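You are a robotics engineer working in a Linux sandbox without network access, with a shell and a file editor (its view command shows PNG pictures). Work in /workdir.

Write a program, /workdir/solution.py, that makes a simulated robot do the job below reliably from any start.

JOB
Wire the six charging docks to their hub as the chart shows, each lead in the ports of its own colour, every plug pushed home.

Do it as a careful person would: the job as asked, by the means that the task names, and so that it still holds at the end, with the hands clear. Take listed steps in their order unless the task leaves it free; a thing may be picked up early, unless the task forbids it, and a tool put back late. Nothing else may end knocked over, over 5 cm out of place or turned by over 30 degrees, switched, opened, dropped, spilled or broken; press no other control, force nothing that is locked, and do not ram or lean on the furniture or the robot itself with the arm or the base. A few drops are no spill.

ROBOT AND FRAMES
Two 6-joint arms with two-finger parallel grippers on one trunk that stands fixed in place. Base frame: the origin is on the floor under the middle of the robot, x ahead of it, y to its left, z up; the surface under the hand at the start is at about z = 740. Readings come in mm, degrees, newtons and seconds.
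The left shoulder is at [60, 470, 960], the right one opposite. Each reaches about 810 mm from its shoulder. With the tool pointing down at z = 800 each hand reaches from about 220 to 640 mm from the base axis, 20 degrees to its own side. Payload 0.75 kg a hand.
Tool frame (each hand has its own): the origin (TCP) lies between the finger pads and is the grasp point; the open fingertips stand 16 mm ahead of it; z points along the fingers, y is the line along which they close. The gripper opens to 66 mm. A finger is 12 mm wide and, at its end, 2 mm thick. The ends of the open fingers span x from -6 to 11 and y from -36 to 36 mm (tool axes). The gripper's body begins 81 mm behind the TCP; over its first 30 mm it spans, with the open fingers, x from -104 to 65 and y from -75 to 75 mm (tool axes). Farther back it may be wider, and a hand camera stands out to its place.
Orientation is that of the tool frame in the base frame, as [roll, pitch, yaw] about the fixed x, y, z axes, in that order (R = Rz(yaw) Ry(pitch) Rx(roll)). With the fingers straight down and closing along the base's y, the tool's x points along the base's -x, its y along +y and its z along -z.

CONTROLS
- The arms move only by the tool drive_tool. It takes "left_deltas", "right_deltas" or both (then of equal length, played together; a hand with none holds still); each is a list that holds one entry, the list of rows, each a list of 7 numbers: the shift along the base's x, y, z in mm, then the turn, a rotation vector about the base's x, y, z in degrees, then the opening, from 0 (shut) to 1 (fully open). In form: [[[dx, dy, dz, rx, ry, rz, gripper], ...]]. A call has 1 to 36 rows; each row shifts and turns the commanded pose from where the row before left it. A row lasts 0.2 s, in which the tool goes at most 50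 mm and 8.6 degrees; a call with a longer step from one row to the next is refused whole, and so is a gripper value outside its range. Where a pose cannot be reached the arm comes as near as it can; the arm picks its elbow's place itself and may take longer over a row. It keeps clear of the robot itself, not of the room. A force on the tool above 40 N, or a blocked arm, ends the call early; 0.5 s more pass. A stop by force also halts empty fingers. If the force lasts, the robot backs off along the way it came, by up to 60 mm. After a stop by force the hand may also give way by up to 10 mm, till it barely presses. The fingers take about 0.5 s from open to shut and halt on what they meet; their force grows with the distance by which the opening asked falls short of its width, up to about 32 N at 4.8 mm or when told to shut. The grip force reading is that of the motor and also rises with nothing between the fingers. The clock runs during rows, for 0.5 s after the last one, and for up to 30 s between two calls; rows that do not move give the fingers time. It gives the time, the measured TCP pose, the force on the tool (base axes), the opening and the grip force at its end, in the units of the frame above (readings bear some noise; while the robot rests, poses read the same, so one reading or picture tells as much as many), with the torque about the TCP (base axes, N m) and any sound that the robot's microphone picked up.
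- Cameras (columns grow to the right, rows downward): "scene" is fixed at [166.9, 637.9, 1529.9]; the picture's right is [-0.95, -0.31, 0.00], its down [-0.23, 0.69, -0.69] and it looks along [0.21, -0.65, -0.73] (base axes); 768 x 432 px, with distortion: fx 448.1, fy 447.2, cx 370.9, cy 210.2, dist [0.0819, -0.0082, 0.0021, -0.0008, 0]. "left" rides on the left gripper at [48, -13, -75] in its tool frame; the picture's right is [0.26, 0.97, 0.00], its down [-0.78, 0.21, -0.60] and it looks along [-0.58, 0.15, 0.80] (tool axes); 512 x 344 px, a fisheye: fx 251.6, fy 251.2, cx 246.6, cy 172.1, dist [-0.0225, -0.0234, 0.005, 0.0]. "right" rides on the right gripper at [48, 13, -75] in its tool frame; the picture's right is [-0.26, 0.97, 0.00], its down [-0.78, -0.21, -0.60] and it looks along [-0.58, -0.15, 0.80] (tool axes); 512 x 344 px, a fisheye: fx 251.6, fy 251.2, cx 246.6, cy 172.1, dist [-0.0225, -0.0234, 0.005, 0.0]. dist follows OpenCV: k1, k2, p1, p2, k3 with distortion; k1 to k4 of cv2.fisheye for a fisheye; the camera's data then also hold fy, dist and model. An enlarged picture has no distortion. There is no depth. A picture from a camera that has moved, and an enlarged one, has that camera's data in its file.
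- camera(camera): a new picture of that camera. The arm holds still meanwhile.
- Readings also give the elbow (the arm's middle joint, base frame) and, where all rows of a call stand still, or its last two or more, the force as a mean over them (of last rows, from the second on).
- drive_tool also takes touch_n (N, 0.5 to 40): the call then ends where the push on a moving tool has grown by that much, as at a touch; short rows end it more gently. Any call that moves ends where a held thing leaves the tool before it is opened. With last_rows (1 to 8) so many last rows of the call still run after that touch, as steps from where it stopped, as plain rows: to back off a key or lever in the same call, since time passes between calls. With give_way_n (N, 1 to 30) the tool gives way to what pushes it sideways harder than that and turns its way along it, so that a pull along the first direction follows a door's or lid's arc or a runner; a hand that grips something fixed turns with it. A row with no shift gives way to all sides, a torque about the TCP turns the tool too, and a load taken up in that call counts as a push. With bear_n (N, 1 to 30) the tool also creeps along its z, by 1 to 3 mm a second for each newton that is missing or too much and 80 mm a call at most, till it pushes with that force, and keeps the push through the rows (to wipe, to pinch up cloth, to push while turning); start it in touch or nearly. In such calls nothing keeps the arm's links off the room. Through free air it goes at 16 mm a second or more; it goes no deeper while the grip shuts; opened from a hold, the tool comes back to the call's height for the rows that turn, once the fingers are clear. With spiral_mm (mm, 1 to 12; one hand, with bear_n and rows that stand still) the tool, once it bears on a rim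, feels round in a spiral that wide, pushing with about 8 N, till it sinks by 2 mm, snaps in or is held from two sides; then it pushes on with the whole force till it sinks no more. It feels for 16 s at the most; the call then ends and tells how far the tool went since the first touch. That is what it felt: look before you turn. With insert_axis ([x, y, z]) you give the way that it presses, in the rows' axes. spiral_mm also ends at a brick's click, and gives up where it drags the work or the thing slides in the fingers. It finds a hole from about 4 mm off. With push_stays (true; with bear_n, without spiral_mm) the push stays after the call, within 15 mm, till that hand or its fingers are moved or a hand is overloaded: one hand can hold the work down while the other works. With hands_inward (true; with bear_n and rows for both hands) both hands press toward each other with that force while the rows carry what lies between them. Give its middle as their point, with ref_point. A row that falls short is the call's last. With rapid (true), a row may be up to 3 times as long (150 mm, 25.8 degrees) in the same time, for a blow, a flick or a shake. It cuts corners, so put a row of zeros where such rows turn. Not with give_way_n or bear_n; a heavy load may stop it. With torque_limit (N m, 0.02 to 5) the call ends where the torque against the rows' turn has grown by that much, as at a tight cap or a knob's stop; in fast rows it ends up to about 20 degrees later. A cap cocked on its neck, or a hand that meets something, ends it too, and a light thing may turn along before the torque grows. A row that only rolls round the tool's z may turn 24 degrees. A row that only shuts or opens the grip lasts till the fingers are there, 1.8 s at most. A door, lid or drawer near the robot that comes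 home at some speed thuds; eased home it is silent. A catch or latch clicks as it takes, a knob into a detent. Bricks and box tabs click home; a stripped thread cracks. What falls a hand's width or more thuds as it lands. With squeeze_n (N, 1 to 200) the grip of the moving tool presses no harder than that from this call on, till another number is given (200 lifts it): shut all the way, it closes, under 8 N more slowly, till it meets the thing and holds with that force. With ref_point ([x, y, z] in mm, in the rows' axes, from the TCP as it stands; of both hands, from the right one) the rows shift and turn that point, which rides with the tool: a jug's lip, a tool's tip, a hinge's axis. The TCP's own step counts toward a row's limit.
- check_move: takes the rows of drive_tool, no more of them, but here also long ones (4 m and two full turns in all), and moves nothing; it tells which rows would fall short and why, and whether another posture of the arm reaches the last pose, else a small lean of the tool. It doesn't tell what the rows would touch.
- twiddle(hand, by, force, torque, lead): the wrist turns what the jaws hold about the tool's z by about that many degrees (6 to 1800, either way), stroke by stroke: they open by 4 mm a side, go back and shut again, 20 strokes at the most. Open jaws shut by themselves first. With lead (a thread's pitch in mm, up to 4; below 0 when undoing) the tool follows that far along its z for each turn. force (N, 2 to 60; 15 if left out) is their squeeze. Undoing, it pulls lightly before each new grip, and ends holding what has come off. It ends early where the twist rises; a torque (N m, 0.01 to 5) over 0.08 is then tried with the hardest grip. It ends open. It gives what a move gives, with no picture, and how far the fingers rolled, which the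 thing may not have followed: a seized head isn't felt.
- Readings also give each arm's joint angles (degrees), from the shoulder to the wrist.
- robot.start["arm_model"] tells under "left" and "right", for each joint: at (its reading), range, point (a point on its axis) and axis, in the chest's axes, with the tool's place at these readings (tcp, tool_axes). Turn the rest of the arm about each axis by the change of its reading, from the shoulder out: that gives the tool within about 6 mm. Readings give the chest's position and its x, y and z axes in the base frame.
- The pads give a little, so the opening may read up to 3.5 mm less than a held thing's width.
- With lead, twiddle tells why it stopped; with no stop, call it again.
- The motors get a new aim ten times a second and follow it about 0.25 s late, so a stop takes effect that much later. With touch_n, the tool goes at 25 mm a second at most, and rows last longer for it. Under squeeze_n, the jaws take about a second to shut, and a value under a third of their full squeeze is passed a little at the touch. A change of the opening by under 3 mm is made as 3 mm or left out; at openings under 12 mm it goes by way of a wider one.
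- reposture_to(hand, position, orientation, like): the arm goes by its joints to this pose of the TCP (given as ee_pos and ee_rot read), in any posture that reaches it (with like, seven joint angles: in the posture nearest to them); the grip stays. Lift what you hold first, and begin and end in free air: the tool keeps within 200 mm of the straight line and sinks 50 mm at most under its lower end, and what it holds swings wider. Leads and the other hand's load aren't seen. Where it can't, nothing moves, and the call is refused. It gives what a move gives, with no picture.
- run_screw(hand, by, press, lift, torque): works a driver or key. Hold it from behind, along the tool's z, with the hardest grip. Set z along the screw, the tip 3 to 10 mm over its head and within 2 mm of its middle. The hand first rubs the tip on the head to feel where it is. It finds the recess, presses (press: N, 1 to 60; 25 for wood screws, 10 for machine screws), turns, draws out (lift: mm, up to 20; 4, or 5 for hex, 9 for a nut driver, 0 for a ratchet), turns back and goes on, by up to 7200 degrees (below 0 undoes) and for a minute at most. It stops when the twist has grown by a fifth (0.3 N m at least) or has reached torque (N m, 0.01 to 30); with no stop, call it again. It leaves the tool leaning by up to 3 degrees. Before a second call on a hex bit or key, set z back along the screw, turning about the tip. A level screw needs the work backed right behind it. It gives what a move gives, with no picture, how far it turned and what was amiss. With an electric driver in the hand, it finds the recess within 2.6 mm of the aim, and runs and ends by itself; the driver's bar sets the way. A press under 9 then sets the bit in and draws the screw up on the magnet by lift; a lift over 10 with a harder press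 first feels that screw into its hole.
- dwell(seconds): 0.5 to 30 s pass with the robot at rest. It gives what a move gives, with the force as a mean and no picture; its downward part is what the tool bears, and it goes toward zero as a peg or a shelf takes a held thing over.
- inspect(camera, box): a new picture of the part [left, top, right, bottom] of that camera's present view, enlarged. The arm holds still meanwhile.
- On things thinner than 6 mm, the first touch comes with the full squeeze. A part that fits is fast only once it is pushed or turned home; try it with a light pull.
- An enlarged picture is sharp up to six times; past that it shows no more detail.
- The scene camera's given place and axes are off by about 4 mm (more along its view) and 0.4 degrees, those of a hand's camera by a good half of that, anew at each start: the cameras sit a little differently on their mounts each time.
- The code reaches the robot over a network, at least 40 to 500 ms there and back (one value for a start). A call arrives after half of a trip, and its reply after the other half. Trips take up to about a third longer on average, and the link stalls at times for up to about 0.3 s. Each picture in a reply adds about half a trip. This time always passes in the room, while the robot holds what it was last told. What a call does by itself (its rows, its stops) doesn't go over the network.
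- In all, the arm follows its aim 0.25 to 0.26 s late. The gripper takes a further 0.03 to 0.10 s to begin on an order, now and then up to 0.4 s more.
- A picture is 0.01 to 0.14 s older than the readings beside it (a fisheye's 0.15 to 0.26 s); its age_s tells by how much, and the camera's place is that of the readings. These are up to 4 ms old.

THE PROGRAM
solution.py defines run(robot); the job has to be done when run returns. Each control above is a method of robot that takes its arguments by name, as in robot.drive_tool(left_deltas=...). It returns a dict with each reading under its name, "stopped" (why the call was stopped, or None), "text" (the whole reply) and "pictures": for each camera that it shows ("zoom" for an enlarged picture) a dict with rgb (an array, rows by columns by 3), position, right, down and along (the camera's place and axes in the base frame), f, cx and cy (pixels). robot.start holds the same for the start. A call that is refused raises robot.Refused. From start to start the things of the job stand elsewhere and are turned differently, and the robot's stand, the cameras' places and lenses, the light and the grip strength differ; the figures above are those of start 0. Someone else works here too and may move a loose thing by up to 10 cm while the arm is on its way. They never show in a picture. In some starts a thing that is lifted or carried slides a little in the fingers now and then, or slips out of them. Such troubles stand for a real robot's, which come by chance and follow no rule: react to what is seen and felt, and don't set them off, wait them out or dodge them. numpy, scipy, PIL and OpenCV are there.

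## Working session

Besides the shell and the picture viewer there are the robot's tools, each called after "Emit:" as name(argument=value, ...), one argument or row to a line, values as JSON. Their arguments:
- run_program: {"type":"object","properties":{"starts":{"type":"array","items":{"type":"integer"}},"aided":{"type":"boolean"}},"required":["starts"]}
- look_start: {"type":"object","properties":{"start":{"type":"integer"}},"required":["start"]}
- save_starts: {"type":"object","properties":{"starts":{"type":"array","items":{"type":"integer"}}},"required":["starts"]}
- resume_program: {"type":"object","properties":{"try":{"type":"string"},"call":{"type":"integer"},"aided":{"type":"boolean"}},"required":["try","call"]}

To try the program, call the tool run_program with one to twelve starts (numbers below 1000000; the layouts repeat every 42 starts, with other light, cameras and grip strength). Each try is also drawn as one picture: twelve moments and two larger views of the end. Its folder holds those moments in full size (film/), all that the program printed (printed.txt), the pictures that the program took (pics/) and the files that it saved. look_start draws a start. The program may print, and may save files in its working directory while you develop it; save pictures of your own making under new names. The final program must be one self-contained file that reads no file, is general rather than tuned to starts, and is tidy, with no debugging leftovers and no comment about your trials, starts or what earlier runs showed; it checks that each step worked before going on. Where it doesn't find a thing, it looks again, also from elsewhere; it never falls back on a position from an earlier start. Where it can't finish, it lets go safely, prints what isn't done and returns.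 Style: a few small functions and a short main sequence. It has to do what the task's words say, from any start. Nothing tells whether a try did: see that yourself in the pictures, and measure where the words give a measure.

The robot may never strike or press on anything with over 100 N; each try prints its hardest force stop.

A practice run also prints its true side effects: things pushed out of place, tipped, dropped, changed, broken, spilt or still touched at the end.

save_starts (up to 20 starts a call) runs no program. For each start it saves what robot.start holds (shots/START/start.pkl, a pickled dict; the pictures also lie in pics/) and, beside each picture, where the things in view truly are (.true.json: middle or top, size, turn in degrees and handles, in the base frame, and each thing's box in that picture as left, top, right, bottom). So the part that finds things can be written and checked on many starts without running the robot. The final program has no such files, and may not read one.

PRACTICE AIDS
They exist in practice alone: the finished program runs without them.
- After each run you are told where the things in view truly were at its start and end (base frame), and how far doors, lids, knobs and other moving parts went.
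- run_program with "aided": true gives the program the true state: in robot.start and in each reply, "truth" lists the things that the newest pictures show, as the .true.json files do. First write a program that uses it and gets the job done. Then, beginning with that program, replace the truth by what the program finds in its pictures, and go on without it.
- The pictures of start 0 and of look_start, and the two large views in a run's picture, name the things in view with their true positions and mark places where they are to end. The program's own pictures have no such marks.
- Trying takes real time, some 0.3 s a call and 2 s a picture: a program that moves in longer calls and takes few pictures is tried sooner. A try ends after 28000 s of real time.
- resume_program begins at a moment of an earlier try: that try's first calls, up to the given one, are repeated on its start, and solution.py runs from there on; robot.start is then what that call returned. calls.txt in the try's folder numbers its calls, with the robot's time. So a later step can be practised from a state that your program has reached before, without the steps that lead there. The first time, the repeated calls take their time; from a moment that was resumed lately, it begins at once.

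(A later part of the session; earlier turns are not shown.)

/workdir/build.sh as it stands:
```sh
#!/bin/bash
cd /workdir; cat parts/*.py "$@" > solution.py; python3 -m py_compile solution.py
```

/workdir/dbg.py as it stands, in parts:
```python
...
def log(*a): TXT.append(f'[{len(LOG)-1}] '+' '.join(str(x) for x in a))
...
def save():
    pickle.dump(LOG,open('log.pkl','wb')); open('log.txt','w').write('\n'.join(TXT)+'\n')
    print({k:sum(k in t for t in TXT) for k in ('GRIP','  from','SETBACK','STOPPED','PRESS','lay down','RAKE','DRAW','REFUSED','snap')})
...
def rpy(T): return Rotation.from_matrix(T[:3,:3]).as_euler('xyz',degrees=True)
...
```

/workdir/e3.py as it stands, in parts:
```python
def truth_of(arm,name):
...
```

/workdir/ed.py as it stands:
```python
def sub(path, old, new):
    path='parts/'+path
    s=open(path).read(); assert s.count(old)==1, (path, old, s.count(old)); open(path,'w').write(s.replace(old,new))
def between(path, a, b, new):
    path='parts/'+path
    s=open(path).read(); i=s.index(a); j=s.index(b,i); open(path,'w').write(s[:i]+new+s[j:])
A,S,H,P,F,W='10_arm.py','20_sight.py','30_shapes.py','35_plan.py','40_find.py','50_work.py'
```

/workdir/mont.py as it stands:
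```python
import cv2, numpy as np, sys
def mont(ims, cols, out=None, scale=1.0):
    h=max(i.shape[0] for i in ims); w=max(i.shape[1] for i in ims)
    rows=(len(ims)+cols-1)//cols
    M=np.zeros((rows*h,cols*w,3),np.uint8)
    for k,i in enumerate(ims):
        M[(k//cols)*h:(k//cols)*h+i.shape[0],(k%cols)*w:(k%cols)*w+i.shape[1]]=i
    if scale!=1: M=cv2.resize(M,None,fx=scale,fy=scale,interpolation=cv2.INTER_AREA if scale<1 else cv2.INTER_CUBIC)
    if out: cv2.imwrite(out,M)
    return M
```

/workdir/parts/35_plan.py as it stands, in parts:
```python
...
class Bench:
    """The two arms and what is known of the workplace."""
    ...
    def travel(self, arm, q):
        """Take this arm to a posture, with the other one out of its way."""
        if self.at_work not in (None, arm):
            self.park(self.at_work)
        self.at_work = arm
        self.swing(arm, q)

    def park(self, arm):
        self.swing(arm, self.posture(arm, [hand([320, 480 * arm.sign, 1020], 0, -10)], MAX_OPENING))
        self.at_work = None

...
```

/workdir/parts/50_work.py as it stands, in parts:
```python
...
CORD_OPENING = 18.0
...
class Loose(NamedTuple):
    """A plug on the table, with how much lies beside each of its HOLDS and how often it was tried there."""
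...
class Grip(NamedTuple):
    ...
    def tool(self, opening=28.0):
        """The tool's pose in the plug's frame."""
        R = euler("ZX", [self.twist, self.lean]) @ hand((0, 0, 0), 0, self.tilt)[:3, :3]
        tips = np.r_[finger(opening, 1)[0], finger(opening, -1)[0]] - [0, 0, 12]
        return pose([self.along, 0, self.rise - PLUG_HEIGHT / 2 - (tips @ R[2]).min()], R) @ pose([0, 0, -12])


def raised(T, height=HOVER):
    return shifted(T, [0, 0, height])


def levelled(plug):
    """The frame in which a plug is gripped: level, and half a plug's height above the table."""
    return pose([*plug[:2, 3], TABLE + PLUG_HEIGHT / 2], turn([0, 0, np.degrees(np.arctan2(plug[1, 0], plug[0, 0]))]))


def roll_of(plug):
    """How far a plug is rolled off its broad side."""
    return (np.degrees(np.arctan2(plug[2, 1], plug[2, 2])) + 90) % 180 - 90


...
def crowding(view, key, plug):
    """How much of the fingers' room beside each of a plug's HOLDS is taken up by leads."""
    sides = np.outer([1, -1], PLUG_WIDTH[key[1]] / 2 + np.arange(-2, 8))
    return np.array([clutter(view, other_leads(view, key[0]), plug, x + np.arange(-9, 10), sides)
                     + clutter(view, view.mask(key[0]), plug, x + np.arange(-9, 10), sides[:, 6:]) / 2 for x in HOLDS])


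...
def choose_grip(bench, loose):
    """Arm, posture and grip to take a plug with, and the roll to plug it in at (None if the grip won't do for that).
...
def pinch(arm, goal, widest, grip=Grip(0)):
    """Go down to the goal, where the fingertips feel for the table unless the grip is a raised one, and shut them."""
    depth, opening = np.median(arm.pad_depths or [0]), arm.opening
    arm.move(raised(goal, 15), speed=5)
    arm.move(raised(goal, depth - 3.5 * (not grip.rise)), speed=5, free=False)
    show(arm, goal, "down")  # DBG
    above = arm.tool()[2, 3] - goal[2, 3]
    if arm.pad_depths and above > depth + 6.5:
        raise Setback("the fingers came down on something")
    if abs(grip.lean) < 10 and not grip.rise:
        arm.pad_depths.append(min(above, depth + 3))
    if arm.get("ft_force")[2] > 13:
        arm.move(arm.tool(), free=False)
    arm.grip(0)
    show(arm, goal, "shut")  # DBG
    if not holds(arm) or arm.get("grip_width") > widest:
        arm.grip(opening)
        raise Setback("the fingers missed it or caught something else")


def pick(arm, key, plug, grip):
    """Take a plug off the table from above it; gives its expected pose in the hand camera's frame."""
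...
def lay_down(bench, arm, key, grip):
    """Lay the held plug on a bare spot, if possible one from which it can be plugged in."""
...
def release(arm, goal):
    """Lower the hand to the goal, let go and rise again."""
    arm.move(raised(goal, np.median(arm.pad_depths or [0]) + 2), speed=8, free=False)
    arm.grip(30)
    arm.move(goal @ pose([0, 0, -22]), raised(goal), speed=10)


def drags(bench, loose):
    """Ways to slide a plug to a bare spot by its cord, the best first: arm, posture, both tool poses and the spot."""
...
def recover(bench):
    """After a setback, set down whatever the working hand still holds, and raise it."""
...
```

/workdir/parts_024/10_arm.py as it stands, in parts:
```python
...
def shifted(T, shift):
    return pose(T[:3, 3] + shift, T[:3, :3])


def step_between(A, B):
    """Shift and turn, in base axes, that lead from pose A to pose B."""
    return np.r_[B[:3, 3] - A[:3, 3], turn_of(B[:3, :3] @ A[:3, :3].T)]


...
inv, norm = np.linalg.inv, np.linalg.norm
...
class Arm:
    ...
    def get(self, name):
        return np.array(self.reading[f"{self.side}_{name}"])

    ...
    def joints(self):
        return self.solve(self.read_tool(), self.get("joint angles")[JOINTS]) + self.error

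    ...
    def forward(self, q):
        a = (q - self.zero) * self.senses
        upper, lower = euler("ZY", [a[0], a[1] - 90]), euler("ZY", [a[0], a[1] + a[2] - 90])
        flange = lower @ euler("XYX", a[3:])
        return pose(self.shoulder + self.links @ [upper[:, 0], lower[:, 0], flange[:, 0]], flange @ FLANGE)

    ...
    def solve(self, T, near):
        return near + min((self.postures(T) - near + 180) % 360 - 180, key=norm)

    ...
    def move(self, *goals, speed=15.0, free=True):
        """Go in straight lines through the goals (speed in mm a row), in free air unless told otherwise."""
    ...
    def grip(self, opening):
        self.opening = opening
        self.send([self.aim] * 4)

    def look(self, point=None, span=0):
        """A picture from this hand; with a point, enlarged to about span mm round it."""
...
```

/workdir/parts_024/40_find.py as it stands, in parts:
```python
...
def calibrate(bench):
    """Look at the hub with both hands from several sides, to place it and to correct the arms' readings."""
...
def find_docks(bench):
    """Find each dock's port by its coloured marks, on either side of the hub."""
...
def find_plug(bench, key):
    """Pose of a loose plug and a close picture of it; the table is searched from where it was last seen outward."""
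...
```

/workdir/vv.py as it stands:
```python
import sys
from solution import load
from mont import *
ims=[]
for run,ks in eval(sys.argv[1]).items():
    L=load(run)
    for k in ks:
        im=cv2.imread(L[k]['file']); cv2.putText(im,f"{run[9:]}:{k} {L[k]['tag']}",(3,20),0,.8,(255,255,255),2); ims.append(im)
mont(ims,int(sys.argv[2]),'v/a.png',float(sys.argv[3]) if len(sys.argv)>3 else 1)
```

```bash
cd /workdir && for r in 021_start20 021_start24 024_start27 024_start8; do echo == $r; grep -B7 -A2 STOPPED runs/$r/log.txt | cut -c1-170; done
```

```text
== 021_start20
[112] swing right 0 [39.8  16.47 95.27  8.96 79.08 37.22]
[114] lying purple flat [0.6  0.27 0.99 0.58] [ 327.87 -203.32  743.92] [-1.02  1.47 77.73]
[114] crowded [0.01 0.01 0.01 0.  ] False 0
[114] GRIP ('purple', 'flat') right [25.  0.  0. -1.  0.] 0 780.6
[114] swing right 0 [ 35.64  14.07 130.18  45.88  23.28 -82.78]
[115] hover 0.99 [-1.39  1.58  1.96  3.03  0.39  0.39]
[115] down 795.0 [0.23 0.15 1.07] F [-10.5 -13.8  19.6] w 28.0  
[115] STOPPED right stopped in row 1 (right hand): the force on the tool passed its limit at 51 N (the readings are from after the stop); the commanded pose is now the me
[115] shut 796.1 [-0.14  1.4   1.55] F [1.  0.9 1.2] w 23.0 stopped in row 1 (right hand): the force on the tool passed its limit at 51 N (the readings are from after the
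[115] SETBACK the fingers missed it or caught something else
== 021_start24
[82] swing right 0 [ 24.32   4.86 111.69   5.83  76.13  22.26]
[84] lying green round [0.99 0.52] [ 327.61 -352.66  744.33] [ -6.21   0.64 -35.66]
[84] crowded [0.01 0.01 0.01 0.01] False 0
[84] GRIP ('green', 'round') right [25.  0.  0. -1.  0.] 0 468.9
[84] swing right 0 [ 41.22   8.07 140.36 -46.31  34.71 116.29]
[85] hover 0.98 [ 4.61 -3.77 -0.68 -0.43 -5.97  0.74]
[85] down 480.4 [0.72 0.43 5.2 ] F [-8.1 -2.8 21.9] w 24.6  
[85] STOPPED right stopped in row 1 (right hand): the force on the tool passed its limit at 54 N (the readings are from after the stop); the commanded pose is now the mea
[85] shut 481.3 [ 0.91 -0.18  5.4 ] F [ 0.5 -0.6  2.3] w 18.7 stopped in row 1 (right hand): the force on the tool passed its limit at 54 N (the readings are from after t
[85] SETBACK the fingers missed it or caught something else
== 024_start27
[67] swing left 0 [ 48.9   52.09  33.63  10.65 103.22  50.48]
[69] lying blue flat [0.48 0.15 0.97 0.36 0.73 0.33] [379.31  40.97 746.28] [  4.72  -0.59 -88.82]
[69] crowded [0.12 0.12 0.12 0.12] True 0
[69] DRAW ('blue', 'flat') left 20 227 [20  0  0  0  0] [362.14 136.22 746.  ] [399.32 235.88 746.  ] [409.84 338.34 746.  ]
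[69] swing left 0 [ 41.54  24.55 109.44  24.44  33.14 -60.38]
[70] down 329.2 [ 2.39 -1.53  0.34] F [-1.3  2.6  1.3] w 18.4  
[70] shut 330.8 [ 2.43 -2.61  1.02] F [-2.5  1.7 -0.1] w 1.7  
[70] STOPPED left stopped in row 24 (left hand): the force on the tool passed its limit at 40 N (the readings are from after the stop); the commanded pose is now the meas
[70] SETBACK the left arm stopped short
[70] swing left 0 [30.61 23.48 84.31  7.03 84.18 29.12]
== 024_start8
[160] RESULT ('blue', 'round') True
[160] swing left 0 [ -1.95 -11.41 110.82  -0.3   90.61  -1.96]
[160] swing right 0 [ 29.39   2.67 114.53   6.96  74.99  26.82]
[162] lying purple flat [0.71 0.36 0.96 0.23 0.89 0.29] [ 298.48 -301.73  745.31] [-1.93 -0.97 93.87]
[162] crowded [0.12 0.13 0.16 0.13] True 0
[162] DRAW ('purple', 'flat') right 12 48 [10  0  0  0  0] [ 301.34 -369.76  746.  ] [ 294.06 -379.24  746.  ] [ 290.01 -450.12  746.  ]
[162] swing right 0 [ 17.98   1.03 145.53  12.92  25.72 -45.2 ]
[163] STOPPED right stopped in row 7 (right hand): the force on the tool passed its limit at 43 N (the readings are from after the stop); the commanded pose is now the me
[163] SETBACK the right arm stopped short
[163] swing right 0 [ 29.71   2.54 114.7    7.03  74.92  27.11]
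[165] lying purple flat [0.75 0.37 0.97 0.25 0.7  0.3 ] [ 298.34 -301.84  745.54] [-1.76  0.48 93.92]
[165] crowded [0.11 0.12 0.16 0.12] True 1
[165] DRAW ('purple', 'flat') right 14 56 [10  0  0  0  0] [ 296.34 -375.83  746.  ] [ 294.06 -379.24  746.  ] [ 289.69 -458.12  746.  ]
[165] swing right 0 [ 16.89   0.07 146.85  13.41  25.51 -46.8 ]
[166] STOPPED right stopped in row 8 (right hand): the force on the tool passed its limit at 44 N (the readings are from after the stop); the commanded pose is now the me
[166] SETBACK the right arm stopped short
[166] swing right 0 [ 29.7    2.51 114.74   7.03  74.91  27.1 ]
```

```bash
cd /workdir && python3 vv.py "{'024_start8':[161,163,166],'024_start27':[68,70,71]}" 3 1.0; ls shots/8/pics; cp shots/8/pics/*scene.png v/b.png
```

```text
000_left.json
000_left.png
000_left.true.json
000_right.json
000_right.png
000_right.true.json
000_scene.json
000_scene.png
000_scene.true.json
```

View /workdir/v/a.png

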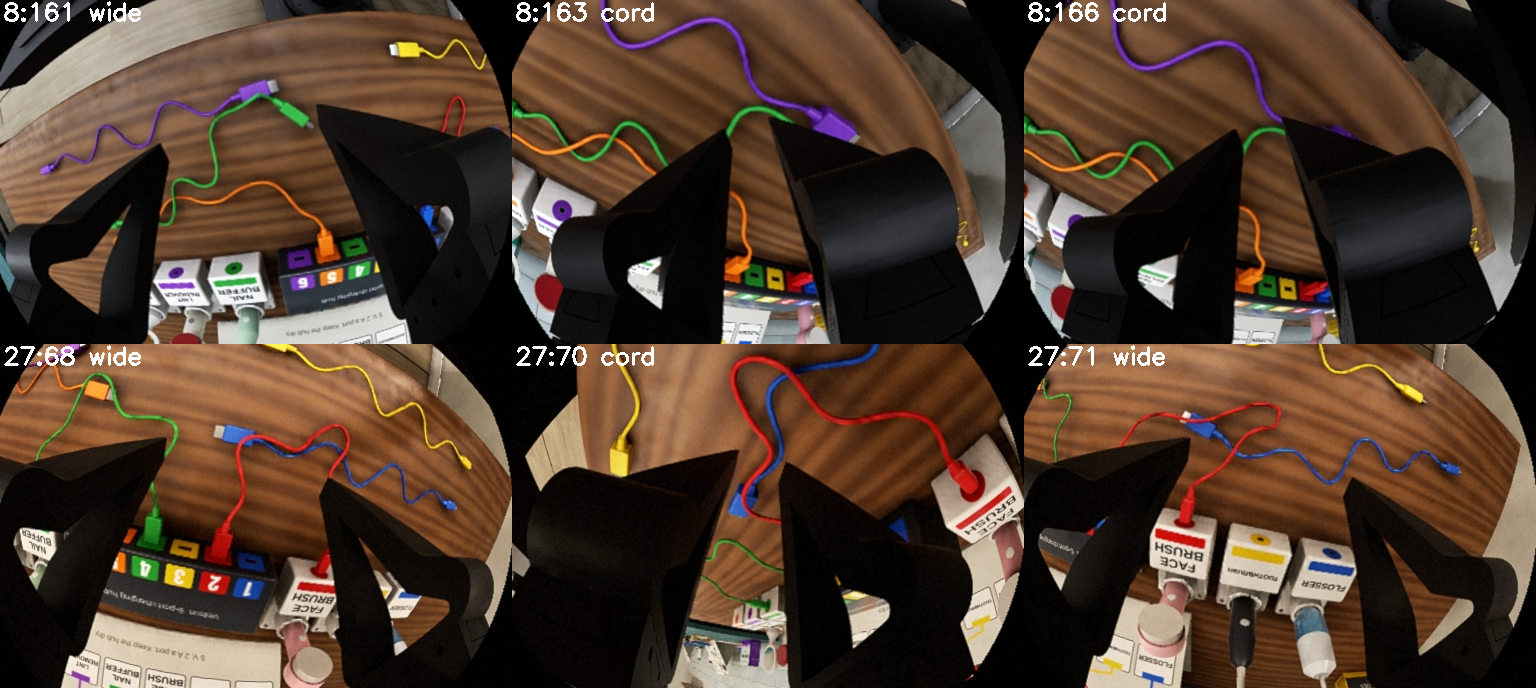

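View /workdir/v/b.png

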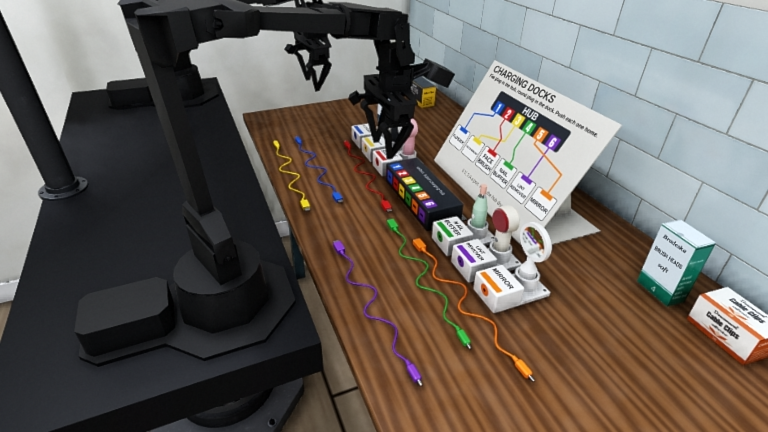

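```bash
cd /workdir && cat > e4.py <<'E'

def run(robot):
    bench=Bench(robot)
    try:
        for arm in bench.arms: bench.park(arm)
        calibrate(bench)
        arm=bench.arms[1]
        q=np.array([17.98,1.03,145.53,12.92,25.72,-45.2])
        top=arm.forward(q); print(top[:3,3],rpy(top))
        for dx in (0,40):
            T=shifted(top,[dx,0,0])
            bench.travel(arm,arm.solve(raised(T,60),q)); arm.grip(18)
            for h in range(50,-45,-10):
                try: arm.move(raised(T,h),speed=5)
                except Setback: print('stop'); 
                print(dx,h,arm.joints().round(),step_between(raised(T,h),arm.tool())[:3],arm.get('ft_force'),arm.get('torque'))
                if arm.reading['stopped']: break
            TAG[0]='x'; arm.look()
            arm.move(raised(T,60))
    finally: save()
E
./build.sh dbg.py e4.py
```

```text
(no output)
```

Emit:
run_program(
  starts=[8],
  aided=true,
)

```text
start 8: the program ran to its end; ended at 106 s after 69 calls; force stops 0; side effects: none; picture: runs/027_start8/film.png
truly, at the start (base frame, mm): blue lead middle [354.0, 54.0, 742.0]; flat blue plug middle [359.0, -116.0, 746.0], turned -178.0 degrees; round blue plug middle [349.0, 223.0, 746.0], turned 2.0 degrees; yellow lead middle [280.0, 51.0, 742.0]; flat yellow plug middle [277.0, -119.0, 746.0], turned 179.0 degrees; round yellow plug middle [283.0, 220.0, 746.0], turned -1.0 degrees; red lead middle [467.0, -26.0, 742.0]; flat red plug middle [457.0, -196.0, 746.0], turned 177.0 degrees; round red plug middle [477.0, 143.0, 746.0], turned -3.0 degrees; green lead middle [431.0, -440.0, 742.0]; flat green plug middle [440.0, -271.0, 746.0], turned -3.0 degrees; round green plug middle [422.0, -610.0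, 746.0], turned 177.0 degrees; purple lead middle [307.0, -472.0, 742.0]; flat purple plug middle [301.0, -303.0, 746.0], turned 2.0 degrees; round purple plug middle [313.0, -642.0, 746.0], turned -178.0 degrees; orange lead middle [472.0, -527.0, 742.0]
truly, at the end (base frame, mm): blue lead middle [354.0, 54.0, 742.0]; flat blue plug middle [359.0, -116.0, 746.0], turned -178.0 degrees; round blue plug middle [349.0, 223.0, 746.0], turned 2.0 degrees; yellow lead middle [280.0, 51.0, 742.0]; flat yellow plug middle [277.0, -119.0, 746.0], turned 179.0 degrees; round yellow plug middle [283.0, 220.0, 746.0], turned -1.0 degrees; red lead middle [467.0, -26.0, 742.0]; flat red plug middle [457.0, -196.0, 746.0], turned 177.0 degrees; round red plug middle [477.0, 143.0, 746.0], turned -3.0 degrees; green lead middle [431.0, -440.0, 742.0]; flat green plug middle [440.0, -271.0, 746.0], turned -3.0 degrees; round green plug middle [422.0, -610.0, 746.0], turned 177.0 degrees; purple lead middle [307.0, -472.0, 742.0]; flat purple plug middle [301.0, -303.0, 746.0], turned 2.0 degrees; round purple plug middle [313.0, -642.0, 746.0], turned -178.0 degrees; orange lead middle [472.0, -527.0, 742.0]
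[ 300.32 -371.63  811.78] [ 180.     10.   -128.13]
0 50 [ 18.  -9. 143.  10.  38. -42.] [-0.87 -0.28 -0.66] [ 0.1 -0.4  0.5] [0.01 0.   0.  ]
0 40 [ 18.  -7. 143.  10.  36. -42.] [ 1.21 -1.09 -0.99] [3.3 0.4 1.1] [-0.05  0.15 -0.01]
0 30 [ 18.  -5. 144.  10.  33. -41.] [-0.4  -0.15 -1.58] [ 3.3  1.  -1.4] [-0.01  0.13  0.01]
0 20 [ 18.  -3. 145.  11.  31. -43.] [-0.41 -0.17  0.12] [0.6 0.2 0. ] [0.02 0.15 0.02]
0 10 [ 18.  -1. 145.  11.  28. -43.] [-0.72  0.6  -0.01] [-0.4  0.2 -0.2] [-0.05  0.05  0.  ]
0 0 [ 18.   1. 146.  13.  26. -45.] [ 0.25 -0.92 -0.3 ] [ 1.8  1.  -0.5] [ 0.    0.02 -0.01]
0 -10 [ 18.   3. 146.  14.  23. -47.] [ 0.33 -1.16 -0.68] [ 0.6  0.6 -0.1] [-0.05 -0.01  0.06]
0 -20 [ 18.   6. 146.  16.  21. -49.] [ 0.81 -0.27 -0.27] [ 0.5 -0.1 -0.3] [-0.03  0.04  0.07]
0 -30 [ 18.   8. 146.  19.  18. -52.] [0.41 0.68 0.83] [ 1.6 -0.8  0. ] [0.01 0.   0.01]
0 -40 [ 18.  10. 147.  21.  16. -54.] [-0.7   0.44 -0.14] [-1.2  0.1  0.8] [-0.03 -0.06 -0.02]
40 50 [ 15.  -2. 134.  10.  40. -44.] [1.13 1.38 0.56] [-1.2 -0.7  0.8] [-0.05  0.04  0.05]
40 40 [ 15.  -1. 135.  10.  38. -44.] [0.11 0.48 0.15] [ 1.   1.7 -0.2] [ 0.03 -0.11 -0.01]
40 30 [ 15.   1. 136.  11.  35. -45.] [ 0.8   0.41 -0.47] [ 0.7  1.3 -0.7] [-0.03 -0.08 -0.02]
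40 20 [ 15.   3. 137.  11.  33. -46.] [-2.33 -0.34 -1.52] [-3.1 -0.9 -0.6] [ 0.01 -0.16  0.01]
40 10 [ 15.   5. 137.  11.  31. -46.] [-1.35 -0.16 -1.23] [-1.7 -0.7 -0.6] [ 0.1  -0.08  0.01]
40 0 [ 15.   6. 137.  12.  29. -47.] [ 1.14 -0.04  0.54] [ 0.3 -0.3  0.3] [0.   0.17 0.03]
40 -10 [ 15.   8. 138.  13.  26. -48.] [0.63 0.1  0.44] [-0.9 -0.4 -0.4] [ 0.03 -0.17  0.  ]
40 -20 [ 15.  10. 138.  15.  24. -50.] [0.01 0.1  0.27] [-0.8 -0.3  1.1] [-0.03  0.02  0.03]
40 -30 [ 15.  12. 138.  16.  22. -52.] [1.3  0.35 0.14] [ 4.   0.2 -0.7] [0.05 0.14 0.02]
40 -40 [ 15.  14. 139.  18.  20. -53.] [-0.32  0.04  0.08] [-0.7 -1.8  0.8] [-0.01 -0.12 -0.05]
{'GRIP': 0, '  from': 0, 'SETBACK': 0, 'STOPPED': 0, 'PRESS': 0, 'lay down': 0, 'RAKE': 0, 'DRAW': 0, 'REFUSED': 0, 'snap': 0}
```

```bash
cd /workdir && python3 - <<'E'
import glob,re
import numpy as np
rows=[]
for f in glob.glob('runs/02[146]_start*/log.txt'):
    q=None;kind=None
    for l in open(f):
        if ' swing ' in l: q=[float(x) for x in re.findall(r'-?\d+\.?\d*',l.split('[',2)[2])]
        if 'GRIP' in l: kind=0
        if 'DRAW' in l: kind=1
        if '] down ' in l:
            v=[float(x) for x in re.findall(r'-?\d+\.?\d*',l.split('down')[1])]
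            rows.append([kind,q[2],v[3],v[6],np.linalg.norm(v[4:7])])
r=np.array(rows)
for k in (0,1):
  for lo,hi in ((0,70),(70,90),(90,110),(110,125),(125,135),(135,145),(145,170)):
    m=(r[:,0]==k)&(r[:,1]>=lo)&(r[:,1]<hi)
    if m.sum(): print(k,lo,hi,m.sum(),'above',np.percentile(r[m,2],[5,50,95]).round(1),'Fz',np.percentile(r[m,3],[5,50,95,100]).round(1),'F',np.percentile(r[m,4],[50,95,100]).round())
E
```

```text
0 0 70 78 above [-1.6  1.8  5. ] Fz [0.1 2.  7.9 9.8] F [ 7. 12. 14.]
0 70 90 77 above [-0.8  2.   4.2] Fz [-0.   2.6 10.2 13.3] F [ 6. 14. 16.]
0 90 110 112 above [-1.9  1.9  4.3] Fz [ 0.1  5.4 12.3 15.6] F [ 6. 15. 17.]
0 110 125 87 above [-1.6  1.2  4.3] Fz [ 0.6  5.6 13.9 17.3] F [ 7. 17. 22.]
0 125 135 38 above [-1.9  1.2  3.5] Fz [ 1.4 11.8 19.6 22.2] F [13. 23. 26.]
0 135 145 18 above [-1.2  1.5  5.2] Fz [-0.3  9.4 23.  25.5] F [12. 26. 26.]
1 0 70 13 above [-1.1  1.9  8.2] Fz [1.  3.2 7.6 8.1] F [ 6. 12. 13.]
1 70 90 19 above [-1.3  1.3  3.3] Fz [1.2 4.9 8.5 9.2] F [ 7. 11. 13.]
1 90 110 25 above [-1.4  0.9  3.7] Fz [ 0.9  3.5 11.8 12.3] F [ 6. 14. 14.]
1 110 125 22 above [-1.4  0.1  2.8] Fz [ 0.5  9.7 16.  18.4] F [13. 18. 22.]
1 125 135 5 above [-0.9 -0.4  2.3] Fz [ 4.  14.3 20.1 21.3] F [18. 22. 23.]
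1 135 145 3 above [2.7 3.6 4. ] Fz [15.8 17.7 17.8 17.8] F [20. 21. 21.]
1 145 170 1 above [-1.4 -1.4 -1.4] Fz [26.8 26.8 26.8 26.8] F [30. 30. 30.]
```

```bash
cd /workdir
grep -n "def draw_out" -A32 parts_024/50_work.py | cut -c1-200
python3 - <<'E'
from ed import *
sub(W,'''    arm.move(raised(goal, depth - 3.5 * (not grip.rise)), speed=5, free=False)
''','''    for below in (0,) if grip.rise else (-1, 1.5, 3.5):
        arm.move(raised(goal, depth - below), speed=5, free=False)
        if arm.get("ft_force")[2] > 6:
            break
''')
E
```

```text
239:def draw_out(bench, loose):
240-    """Take a hemmed-in plug's cord where that lies free, and drag the plug out; False if no hand can."""
241-    for arm, q, goal, far, spot in drags(bench, loose):
242-        bench.travel(arm, q)
243-        arm.grip(CORD_OPENING)
244-        TAG[0] = "cord"; arm.look()  # DBG
245-        pinch(arm, goal, 4.5)
246-        bench.last_seen[loose.key] = spot
247-        arm.move(raised(stepped(goal, step_between(goal, far) / 8), 38), raised(far, 30), speed=9, free=False)
248-        show(arm, far, "drawn"); arm.look()  # DBG
249-        release(arm, far)
250-        return True
251-    return False
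252-
253-
254-def rake(bench, loose):
255-    """With the fingertips, draw a plug toward the middle of the free table; False if no hand can."""
256-    (x, y, _), way = loose.pose[:3, 3], np.sign((STAND_EDGE + bench.hub[0, 3]) / 2 - loose.pose[0, 3])
257-    for beyond in (20, 16, 12, 8, 4, 0, -4):
258-        corner = [x - way * beyond, y, TABLE + 4 + 0.4 * max(12 - beyond, 0)]
259-        start = hand(corner, 0, -32 * way) @ pose([6 * way, 0, -16])
260-        end = shifted(start, [way * (60 + beyond), 0, 0])
261-        for arm in sorted(bench.arms, key=lambda arm: -arm.sign * y):
262-            q = bench.posture(arm, [raised(end), raised(start, 25), start, end], 14, 0, bench.home)
263-            if q is not None:
264-                log("RAKE", loose.key, arm.side, beyond, loose.pose[:3, 3])  # DBG
265-                bench.travel(arm, q)
266-                bench.last_seen[loose.key], arm.opening = loose.pose[:3, 3] + [70 * way, 0, 0], 14
267-                arm.move(raised(start, 25), speed=10)
268-                arm.move(start, speed=5, free=False)
269-                show(arm, start, "rake")  # DBG
270-                arm.move(end, raised(end), speed=7, free=False)
271-                return True
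```

```bash
cd /workdir && sed -n '1,/return items/p' e3.py > e5.py && cat >> e5.py <<'E'
def dangle(bench, loose):
    for arm, q, goal, far, spot in drags(bench, loose):
        bench.travel(arm, q); arm.grip(CORD_OPENING); pinch(arm, goal, 4.5)
        bench.last_seen[loose.key] = spot
        arm.move(raised(goal, 70), raised(far, 35), speed=9, free=False)
        release(arm, far)
        return True
def run(robot):
    bench=Bench(robot)
    H=(110,190,270)[int(abs(robot.start['right_ee_pos'][0])*10)%3]; print('H',H)
    try:
        for arm in bench.arms: bench.park(arm)
        calibrate(bench); find_docks(bench)
        for colour in ('green','red','blue'):
            key=(colour,'flat'); out=[]; fresh=True
            for n in range(7):
                try:
                    plug,view=find_plug(bench,key)
                    t=truth_of(bench.at_work,f'flat {colour} plug')
                    z=t and t.get('foot_top_z'); z=z and [int(a-740) for a in z]
                    out.append(f'z{z and z[1]}r{roll_of(plug):.0f}')
                    loose=Loose(key,plug,crowding(view,key,levelled(plug)),0,True)
                    if n==6: break
                    if z and z[1]<=14:
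                        out.append('D' if dangle(bench,loose) else 'none'); continue
                    arm,q,grip,roll=choose_grip(bench,loose); bench.travel(arm,q)
                    pick(arm,key,plug,grip); w=float(arm.get('grip_width')); out.append(f'w{w:.0f}')
                    if w<13:
                        arm.move(raised(arm.tool(),H-55),speed=20,free=False); out.append('R')
                    lay_down(bench,arm,key,grip)
                except Setback as s:
                    out.append('!'+str(s)[:12]); recover(bench)
            print(colour,' '.join(out))
    finally: save()
E
./build.sh dbg.py e5.py
```

```text
(no output)
```

Emit:
run_program(
  starts=[3,6,8,11,14,22,30,35],
  aided=true,
)

```text
start 3: the program ran to its end; ended at 712 s after 461 calls; force stops 0; side effects: none; picture: runs/028_start3/film.png
truly, at the start (base frame, mm): blue lead middle [368.0, 132.0, 742.0]; flat blue plug middle [358.0, -37.0, 746.0], turned 177.0 degrees; round blue plug middle [377.0, 301.0, 746.0], turned -3.0 degrees; yellow lead middle [292.0, 167.0, 742.0]; flat yellow plug middle [318.0, -1.0, 746.0], turned -171.0 degrees; round yellow plug middle [267.0, 335.0, 746.0], turned 9.0 degrees; red lead middle [410.0, 144.0, 742.0]; flat red plug middle [410.0, -26.0, 746.0], turned -180.0 degrees; round red plug middle [409.0, 314.0, 746.0], turned 0.0 degrees; green lead middle [450.0, -276.0, 742.0]; flat green plug middle [458.0, -107.0, 746.0], turned -2.0 degrees; round green plug middle [443.0, -446.0, 746.0], turned 178.0 degrees; purple lead middle [276.0, -183.0, 742.0]; flat purple plug middle [261.0, -15.0, 746.0], turned 5.0 degrees; round purple plug middle [291.0, -353.0, 746.0], turned -175.0 degrees; orange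 lead middle [404.0, -370.0, 742.0]
truly, at the end (base frame, mm): blue lead middle [373.0, 144.0, 754.0]; flat blue plug middle [384.0, 38.0, 756.0], turned 47.0 degrees; round blue plug middle [377.0, 304.0, 746.0], turned -8.0 degrees; yellow lead middle [358.0, 131.0, 744.0]; flat yellow plug middle [311.0, -28.0, 746.0], turned 155.0 degrees; round yellow plug middle [343.0, 295.0, 746.0], turned 22.0 degrees; red lead middle [341.0, 149.0, 745.0]; flat red plug middle [447.0, 111.0, 748.0], turned -49.0 degrees; round red plug middle [386.0, 272.0, 747.0], turned -57.0 degrees; green lead middle [454.0, -302.0, 742.0]; flat green plug middle [373.0, -153.0, 746.0], turned 35.0 degrees; round green plug middle [456.0, -465.0, 746.0], turned 163.0 degrees; purple lead middle [276.0, -183.0, 742.0]; flat purple plug middle [261.0, -15.0, 746.0], turned 5.0 degrees; round purple plug middle [291.0, -353.0, 746.0], turned -175.0 degrees; orange lead middle [401.0, -368.0, 742.0]
H 190
green z12r-1 D z12r-4 D z12r0 D z12r-8 D z12r0 D z12r-2 D z12r-1
red z12r3 D z12r3 D z13r4 D z14r-1 D z17r3 w16 z17r1 w16 z16r-0
blue z12r4 D z12r4 D z17r-5 w16 z35r-3 !it doesn't l z35r-3 !it doesn't l z35r8 !it doesn't l z35r-3
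{'GRIP': 0, '  from': 0, 'SETBACK': 0, 'STOPPED': 0, 'PRESS': 0, 'lay down': 3, 'RAKE': 0, 'DRAW': 12, 'REFUSED': 0, 'snap': 0}

start 6: the program ran to its end; ended at 690 s after 438 calls; force stops 0; side effects: none; picture: runs/028_start6/film.png
truly, at the start (base frame, mm): blue lead middle [420.0, 246.0, 743.0]; flat blue plug middle [365.0, 82.0, 746.0], turned 175.0 degrees; round blue plug middle [393.0, 420.0, 746.0], turned -5.0 degrees; yellow lead middle [309.0, 137.0, 742.0]; flat yellow plug middle [295.0, -32.0, 746.0], turned 175.0 degrees; round yellow plug middle [322.0, 306.0, 746.0], turned -5.0 degrees; red lead middle [364.0, 148.0, 742.0]; flat red plug middle [345.0, -21.0, 746.0], turned 174.0 degrees; round red plug middle [383.0, 316.0, 746.0], turned -6.0 degrees; green lead middle [457.0, -365.0, 742.0]; flat green plug middle [431.0, -189.0, 746.0], turned 18.0 degrees; round green plug middle [535.0, -512.0, 746.0], turned -162.0 degrees; purple lead middle [270.0, -280.0, 742.0]; flat purple plug middle [276.0, -111.0, 746.0], turned -2.0 degrees; round purple plug middle [263.0, -450.0, 746.0], turned 178.0 degrees; orange lead middle [443.0, -278.0, 746.0]
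truly, at the end (base frame, mm): blue lead middle [427.0, 246.0, 743.0]; flat blue plug middle [395.0, 77.0, 746.0], turned -172.0 degrees; round blue plug middle [391.0, 423.0, 746.0], turned 9.0 degrees; yellow lead middle [314.0, 136.0, 742.0]; flat yellow plug middle [295.0, -32.0, 746.0], turned 175.0 degrees; round yellow plug middle [322.0, 306.0, 746.0], turned -5.0 degrees; red lead middle [298.0, 121.0, 744.0]; flat red plug middle [392.0, 9.0, 746.0], turned -113.0 degrees; round red plug middle [333.0, 260.0, 746.0], turned -31.0 degrees; green lead middle [341.0, -199.0, 743.0]; flat green plug middle [395.0, -94.0, 747.0], turned -97.0 degrees; round green plug middle [427.0, -334.0, 746.0], turned -175.0 degrees; purple lead middle [270.0, -280.0, 742.0]; flat purple plug middle [276.0, -111.0, 746.0], turned -2.0 degrees; round purple plug middle [263.0, -450.0, 746.0], turned 178.0 degrees; orange lead middle [400.0, -242.0, 744.0]
H 190
green z12r-2 D z14r-4 D z20r-1 w16 z16r-0 w16 z16r3 w16 z16r0 w16 z16r1
red z12r1 D z12r2 D z13r1 D z12r0 D z12r-1 D z13r-3 D z13r1
blue z12r2 D z12r1 D z12r2 D z12r3 D z12r3 D z12r2 D z12r3
{'GRIP': 0, '  from': 0, 'SETBACK': 0, 'STOPPED': 0, 'PRESS': 0, 'lay down': 4, 'RAKE': 0, 'DRAW': 14, 'REFUSED': 0, 'snap': 0}

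start 8: the program ran to its end; ended at 741 s after 416 calls; force stops 0; side effects: none; picture: runs/028_start8/film.png
truly, at the start (base frame, mm): blue lead middle [354.0, 54.0, 742.0]; flat blue plug middle [359.0, -116.0, 746.0], turned -178.0 degrees; round blue plug middle [349.0, 223.0, 746.0], turned 2.0 degrees; yellow lead middle [280.0, 51.0, 742.0]; flat yellow plug middle [277.0, -119.0, 746.0], turned 179.0 degrees; round yellow plug middle [283.0, 220.0, 746.0], turned -1.0 degrees; red lead middle [467.0, -26.0, 742.0]; flat red plug middle [457.0, -196.0, 746.0], turned 177.0 degrees; round red plug middle [477.0, 143.0, 746.0], turned -3.0 degrees; green lead middle [431.0, -440.0, 742.0]; flat green plug middle [440.0, -271.0, 746.0], turned -3.0 degrees; round green plug middle [422.0, -610.0, 746.0], turned 177.0 degrees; purple lead middle [307.0, -472.0, 742.0]; flat purple plug middle [301.0, -303.0, 746.0], turned 2.0 degrees; round purple plug middle [313.0, -642.0, 746.0], turned -178.0 degrees; orange lead middle [472.0, -527.0, 742.0]
truly, at the end (base frame, mm): blue lead middle [403.0, 151.0, 742.0]; flat blue plug middle [356.0, 5.0, 746.0], turned 147.0 degrees; round blue plug middle [331.0, 279.0, 746.0], turned 52.0 degrees; yellow lead middle [280.0, 51.0, 742.0]; flat yellow plug middle [277.0, -119.0, 746.0], turned 179.0 degrees; round yellow plug middle [283.0, 220.0, 746.0], turned -1.0 degrees; red lead middle [410.0, -24.0, 742.0]; flat red plug middle [351.0, -181.0, 746.0], turned 166.0 degrees; round red plug middle [480.0, 126.0, 746.0], turned -24.0 degrees; green lead middle [343.0, -469.0, 742.0]; flat green plug middle [401.0, -336.0, 746.0], turned -42.0 degrees; round green plug middle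 [427.0, -579.0, 746.0], turned -115.0 degrees; purple lead middle [307.0, -472.0, 742.0]; flat purple plug middle [301.0, -303.0, 746.0], turned 2.0 degrees; round purple plug middle [313.0, -642.0, 746.0], turned -178.0 degrees; orange lead middle [472.0, -527.0, 742.0]
H 270
green z12r-3 D z12r-6 D z12r-4 D z12r-5 D z12r-5 D z12r-3 D z12r-4
red z12r4 D z12r2 D z12r2 D z12r3 D z12r3 D z12r1 D z18r3
blue z12r1 D z12r2 D z12r2 D z12r3 D z12r3 D z12r2 D z12r3
{'GRIP': 0, '  from': 0, 'SETBACK': 0, 'STOPPED': 0, 'PRESS': 0, 'lay down': 0, 'RAKE': 0, 'DRAW': 18, 'REFUSED': 0, 'snap': 0}

start 11: the program ran to its end; ended at 719 s after 436 calls; force stops 0; side effects: none; picture: runs/028_start11/film.png
truly, at the start (base frame, mm): blue lead middle [423.0, 309.0, 744.0]; flat blue plug middle [358.0, 154.0, 746.0], turned 150.0 degrees; round blue plug middle [472.0, 470.0, 746.0], turned -16.0 degrees; yellow lead middle [298.0, 209.0, 742.0]; flat yellow plug middle [267.0, 42.0, 746.0], turned 170.0 degrees; round yellow plug middle [329.0, 376.0, 746.0], turned -10.0 degrees; red lead middle [421.0, 234.0, 742.0]; flat red plug middle [455.0, 68.0, 746.0], turned -168.0 degrees; round red plug middle [386.0, 398.0, 746.0], turned 11.0 degrees; green lead middle [440.0, -229.0, 742.0]; flat green plug middle [405.0, -64.0, 746.0], turned 12.0 degrees; round green plug middle [476.0, -396.0, 746.0], turned -168.0 degrees; purple lead middle [317.0, -305.0, 742.0]; flat purple plug middle [296.0, -137.0, 746.0], turned 7.0 degrees; round purple plug middle [338.0, -474.0, 746.0], turned -173.0 degrees; orange lead middle [353.0, -123.0, 742.0]
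truly, at the end (base frame, mm): blue lead middle [353.0, 214.0, 749.0]; flat blue plug middle [398.0, 83.0, 750.0], turned 75.0 degrees; round blue plug middle [406.0, 370.0, 746.0], turned 155.0 degrees; yellow lead middle [295.0, 209.0, 742.0]; flat yellow plug middle [267.0, 42.0, 746.0], turned 170.0 degrees; round yellow plug middle [329.0, 376.0, 746.0], turned -10.0 degrees; red lead middle [381.0, 232.0, 743.0]; flat red plug middle [306.0, 109.0, 746.0], turned 141.0 degrees; round red plug middle [385.0, 383.0, 746.0], turned 2.0 degrees; green lead middle [461.0, -207.0, 743.0]; flat green plug middle [398.0, -73.0, 746.0], turned 35.0 degrees; round green plug middle [464.0, -365.0, 746.0], turned 178.0 degrees; purple lead middle [317.0, -305.0, 742.0]; flat purple plug middle [296.0, -137.0, 746.0], turned 7.0 degrees; round purple plug middle [338.0, -474.0, 746.0], turned -173.0 degrees; orange lead middle [345.0, -122.0, 742.0]
H 110
green z12r-3 D z12r-3 D z12r2 D z12r-4 D z12r-1 D z12r-1 D z12r-1
red z12r1 D z12r3 D z12r1 D z12r2 D z13r1 D z12r2 D z13r-0
blue z12r-3 D z12r3 D z21r87 w11 R z21r5 w11 R z21r-4 w11 R z21r-1 w11 R z20r-18
{'GRIP': 0, '  from': 0, 'SETBACK': 0, 'STOPPED': 0, 'PRESS': 0, 'lay down': 4, 'RAKE': 0, 'DRAW': 14, 'REFUSED': 0, 'snap': 0}

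start 14: the program ran to its end; ended at 745 s after 442 calls; force stops 0; side effects: none; picture: runs/028_start14/film.png
truly, at the start (base frame, mm): blue lead middle [356.0, 97.0, 742.0]; flat blue plug middle [357.0, -73.0, 746.0], turned -180.0 degrees; round blue plug middle [355.0, 267.0, 746.0], turned 0.0 degrees; yellow lead middle [287.0, 151.0, 742.0]; flat yellow plug middle [260.0, -17.0, 746.0], turned 171.0 degrees; round yellow plug middle [313.0, 318.0, 746.0], turned -9.0 degrees; red lead middle [445.0, 152.0, 742.0]; flat red plug middle [432.0, -17.0, 746.0], turned 175.0 degrees; round red plug middle [458.0, 321.0, 746.0], turned -5.0 degrees; green lead middle [419.0, -262.0, 742.0]; flat green plug middle [427.0, -92.0, 746.0], turned -2.0 degrees; round green plug middle [412.0, -432.0, 746.0], turned -180.0 degrees; purple lead middle [276.0, -349.0, 742.0]; flat purple plug middle [272.0, -180.0, 746.0], turned 2.0 degrees; round purple plug middle [281.0, -519.0, 746.0], turned -178.0 degrees; orange lead middle [436.0, -340.0, 743.0]
truly, at the end (base frame, mm): blue lead middle [310.0, 142.0, 748.0]; flat blue plug middle [396.0, 44.0, 748.0], turned -107.0 degrees; round blue plug middle [359.0, 276.0, 746.0], turned -31.0 degrees; yellow lead middle [286.0, 151.0, 742.0]; flat yellow plug middle [260.0, -17.0, 746.0], turned 171.0 degrees; round yellow plug middle [313.0, 318.0, 746.0], turned -9.0 degrees; red lead middle [297.0, 200.0, 744.0]; flat red plug middle [307.0, 73.0, 746.0], turned -133.0 degrees; round red plug middle [427.0, 254.0, 746.0], turned -84.0 degrees; green lead middle [347.0, -208.0, 744.0]; flat green plug middle [394.0, -116.0, 747.0], turned -94.0 degrees; round green plug middle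 [394.0, -359.0, 746.0], turned -174.0 degrees; purple lead middle [276.0, -349.0, 742.0]; flat purple plug middle [272.0, -180.0, 746.0], turned 1.0 degrees; round purple plug middle [281.0, -519.0, 746.0], turned -178.0 degrees; orange lead middle [419.0, -344.0, 743.0]
H 190
green z12r-6 D z18r-3 w16 z15r-2 w16 z20r2 w16 z14r1 D z18r2 w16 z14r0
red z12r3 D z12r3 D z15r-8 w16 z14r1 D z13r1 D z14r-0 D z13r0
blue z12r-0 D z12r3 D z12r2 D z12r1 D z16r2 w16 z13r1 D z18r3
{'GRIP': 0, '  from': 0, 'SETBACK': 0, 'STOPPED': 0, 'PRESS': 0, 'lay down': 6, 'RAKE': 0, 'DRAW': 12, 'REFUSED': 0, 'snap': 0}

start 22: the program ran to its end; ended at 677 s after 443 calls; force stops 0; side effects: none; picture: runs/028_start22/film.png
truly, at the start (base frame, mm): blue lead middle [360.0, 110.0, 742.0]; flat blue plug middle [380.0, -59.0, 746.0], turned -173.0 degrees; round blue plug middle [340.0, 278.0, 746.0], turned 7.0 degrees; yellow lead middle [294.0, 147.0, 742.0]; flat yellow plug middle [324.0, -21.0, 746.0], turned -170.0 degrees; round yellow plug middle [263.0, 313.0, 746.0], turned 10.0 degrees; red lead middle [444.0, 85.0, 742.0]; flat red plug middle [449.0, -85.0, 746.0], turned -178.0 degrees; round red plug middle [439.0, 254.0, 746.0], turned 2.0 degrees; green lead middle [473.0, -365.0, 743.0]; flat green plug middle [434.0, -208.0, 746.0], turned 8.0 degrees; round green plug middle [488.0, -539.0, 746.0], turned -170.0 degrees; purple lead middle [286.0, -325.0, 742.0]; flat purple plug middle [313.0, -158.0, 746.0], turned -9.0 degrees; round purple plug middle [258.0, -493.0, 746.0], turned 171.0 degrees; orange lead middle [435.0, -294.0, 742.0]
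truly, at the end (base frame, mm): blue lead middle [317.0, 73.0, 748.0]; flat blue plug middle [377.0, -37.0, 748.0], turned -103.0 degrees; round blue plug middle [337.0, 237.0, 746.0], turned -8.0 degrees; yellow lead middle [291.0, 146.0, 742.0]; flat yellow plug middle [321.0, -19.0, 746.0], turned -163.0 degrees; round yellow plug middle [263.0, 313.0, 746.0], turned 11.0 degrees; red lead middle [357.0, 205.0, 744.0]; flat red plug middle [375.0, 130.0, 747.0], turned -102.0 degrees; green lead middle [373.0, -223.0, 744.0]; flat green plug middle [394.0, -90.0, 747.0], turned -67.0 degrees; round green plug middle [435.0, -390.0, 746.0], turned -143.0 degrees; purple lead middle [285.0, -323.0, 742.0]; flat purple plug middle [307.0, -154.0, 746.0], turned -7.0 degrees; round purple plug middle [258.0, -493.0, 746.0], turned 171.0 degrees; orange lead middle [407.0, -288.0, 742.0]; flat orange plug middle [402.0, -126.0, 746.0], turned -1.0 degrees
H 270
green z12r-3 D z16r0 w16 z12r-1 D z26r24 !the fingers  z15r-2 w16 z18r1 w16 z14r-0
red z12r2 D z12r1 D z13r1 D z13r1 D z17r-1 w16 z13r0 D z15r-0
blue z12r3 D z12r3 D z12r3 D z12r-1 D z13r-0 D z15r-10 w16 z16r-0
{'GRIP': 0, '  from': 0, 'SETBACK': 0, 'STOPPED': 0, 'PRESS': 0, 'lay down': 5, 'RAKE': 0, 'DRAW': 12, 'REFUSED': 0, 'snap': 0}

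start 30: the program ran to its end; ended at 738 s after 459 calls; force stops 0; side effects: none; picture: runs/028_start30/film.png
truly, at the start (base frame, mm): blue lead middle [378.0, 100.0, 742.0]; flat blue plug middle [368.0, -70.0, 746.0], turned 177.0 degrees; round blue plug middle [388.0, 269.0, 746.0], turned -3.0 degrees; yellow lead middle [326.0, 127.0, 742.0]; flat yellow plug middle [322.0, -43.0, 746.0], turned 179.0 degrees; round yellow plug middle [330.0, 296.0, 746.0], turned -1.0 degrees; red lead middle [438.0, 148.0, 742.0]; flat red plug middle [407.0, -20.0, 746.0], turned 170.0 degrees; round red plug middle [468.0, 314.0, 746.0], turned -10.0 degrees; green lead middle [418.0, -292.0, 742.0]; flat green plug middle [416.0, -123.0, 746.0], turned 1.0 degrees; round green plug middle [420.0, -462.0, 746.0], turned -179.0 degrees; purple lead middle [357.0, -416.0, 742.0]; flat purple plug middle [297.0, -258.0, 746.0], turned 21.0 degrees; round purple plug middle [418.0, -575.0, 746.0], turned -159.0 degrees; orange lead middle [463.0, -370.0, 742.0]
truly, at the end (base frame, mm): blue lead middle [350.0, 77.0, 756.0]; flat blue plug middle [396.0, -14.0, 750.0], turned 85.0 degrees; round blue plug middle [360.0, 235.0, 746.0], turned 174.0 degrees; yellow lead middle [323.0, 128.0, 742.0]; flat yellow plug middle [347.0, -35.0, 746.0], turned -156.0 degrees; round yellow plug middle [330.0, 296.0, 746.0], turned -1.0 degrees; red lead middle [381.0, 163.0, 745.0]; flat red plug middle [445.0, 36.0, 746.0], turned -107.0 degrees; round red plug middle [454.0, 294.0, 746.0], turned -55.0 degrees; green lead middle [412.0, -333.0, 742.0]; flat green plug middle [375.0, -173.0, 746.0], turned 10.0 degrees; round green plug middle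 [434.0, -497.0, 746.0], turned -177.0 degrees; purple lead middle [357.0, -416.0, 742.0]; flat purple plug middle [297.0, -258.0, 746.0], turned 21.0 degrees; round purple plug middle [418.0, -575.0, 746.0], turned -159.0 degrees; orange lead middle [464.0, -370.0, 742.0]
H 110
green z12r-5 D z12r-4 D z12r-4 D z12r-3 D z12r-3 D z12r-3 D z12r-3
red z12r3 D z12r4 D z18r3 w16 z13r4 D z14r3 D z16r2 w16 z15r-0
blue z12r4 D z17r-2 w16 z12r1 D z20r9 w11 R z21r-16 w19 z19r11 w16 z21r-13
{'GRIP': 0, '  from': 0, 'SETBACK': 0, 'STOPPED': 0, 'PRESS': 0, 'lay down': 6, 'RAKE': 0, 'DRAW': 12, 'REFUSED': 0, 'snap': 0}

start 35: the program ran to its end; ended at 677 s after 455 calls; force stops 0; side effects: none; picture: runs/028_start35/film.png
truly, at the start (base frame, mm): blue lead middle [358.0, 124.0, 742.0]; flat blue plug middle [371.0, -46.0, 746.0], turned -176.0 degrees; round blue plug middle [345.0, 292.0, 746.0], turned 4.0 degrees; yellow lead middle [354.0, 119.0, 742.0]; flat yellow plug middle [325.0, -49.0, 746.0], turned 170.0 degrees; round yellow plug middle [383.0, 285.0, 746.0], turned -10.0 degrees; red lead middle [445.0, 118.0, 742.0]; flat red plug middle [418.0, -50.0, 746.0], turned 171.0 degrees; round red plug middle [472.0, 285.0, 746.0], turned -9.0 degrees; green lead middle [411.0, -310.0, 742.0]; flat green plug middle [423.0, -141.0, 746.0], turned -4.0 degrees; round green plug middle [400.0, -480.0, 746.0], turned 176.0 degrees; purple lead middle [299.0, -233.0, 742.0]; flat purple plug middle [269.0, -67.0, 746.0], turned 10.0 degrees; round purple plug middle [329.0, -401.0, 746.0], turned -170.0 degrees; orange lead middle [360.0, -328.0, 742.0]
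truly, at the end (base frame, mm): blue lead middle [326.0, 102.0, 747.0]; flat blue plug middle [391.0, -8.0, 750.0], turned -117.0 degrees; round blue plug middle [333.0, 264.0, 746.0], turned -4.0 degrees; yellow lead middle [349.0, 119.0, 742.0]; flat yellow plug middle [325.0, -49.0, 746.0], turned 170.0 degrees; round yellow plug middle [383.0, 285.0, 746.0], turned -10.0 degrees; red lead middle [331.0, 191.0, 746.0]; flat red plug middle [377.0, 89.0, 747.0], turned -99.0 degrees; round red plug middle [450.0, 268.0, 746.0], turned -82.0 degrees; green lead middle [344.0, -259.0, 746.0]; flat green plug middle [394.0, -118.0, 748.0], turned -79.0 degrees; round green plug middle [373.0, -431.0, 746.0], turned -166.0 degrees; purple lead middle [299.0, -234.0, 742.0]; flat purple plug middle [269.0, -67.0, 746.0], turned 10.0 degrees; round purple plug middle [329.0, -401.0, 746.0], turned -170.0 degrees; orange lead middle [359.0, -327.0, 742.0]
H 110
green z12r-5 D z12r-3 D z12r-5 D z18r6 w16 z14r-3 D z15r0 w16 z17r-2
red z12r3 D z12r4 D z16r3 w16 z15r0 w16 z20r3 w16 z15r2 w16 z15r0
blue z12r3 D z13r2 D z16r4 w16 z18r-4 w16 z21r3 w16 z22r2 w16 z23r2
{'GRIP': 0, '  from': 0, 'SETBACK': 0, 'STOPPED': 0, 'PRESS': 0, 'lay down': 10, 'RAKE': 0, 'DRAW': 8, 'REFUSED': 0, 'snap': 0}
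```

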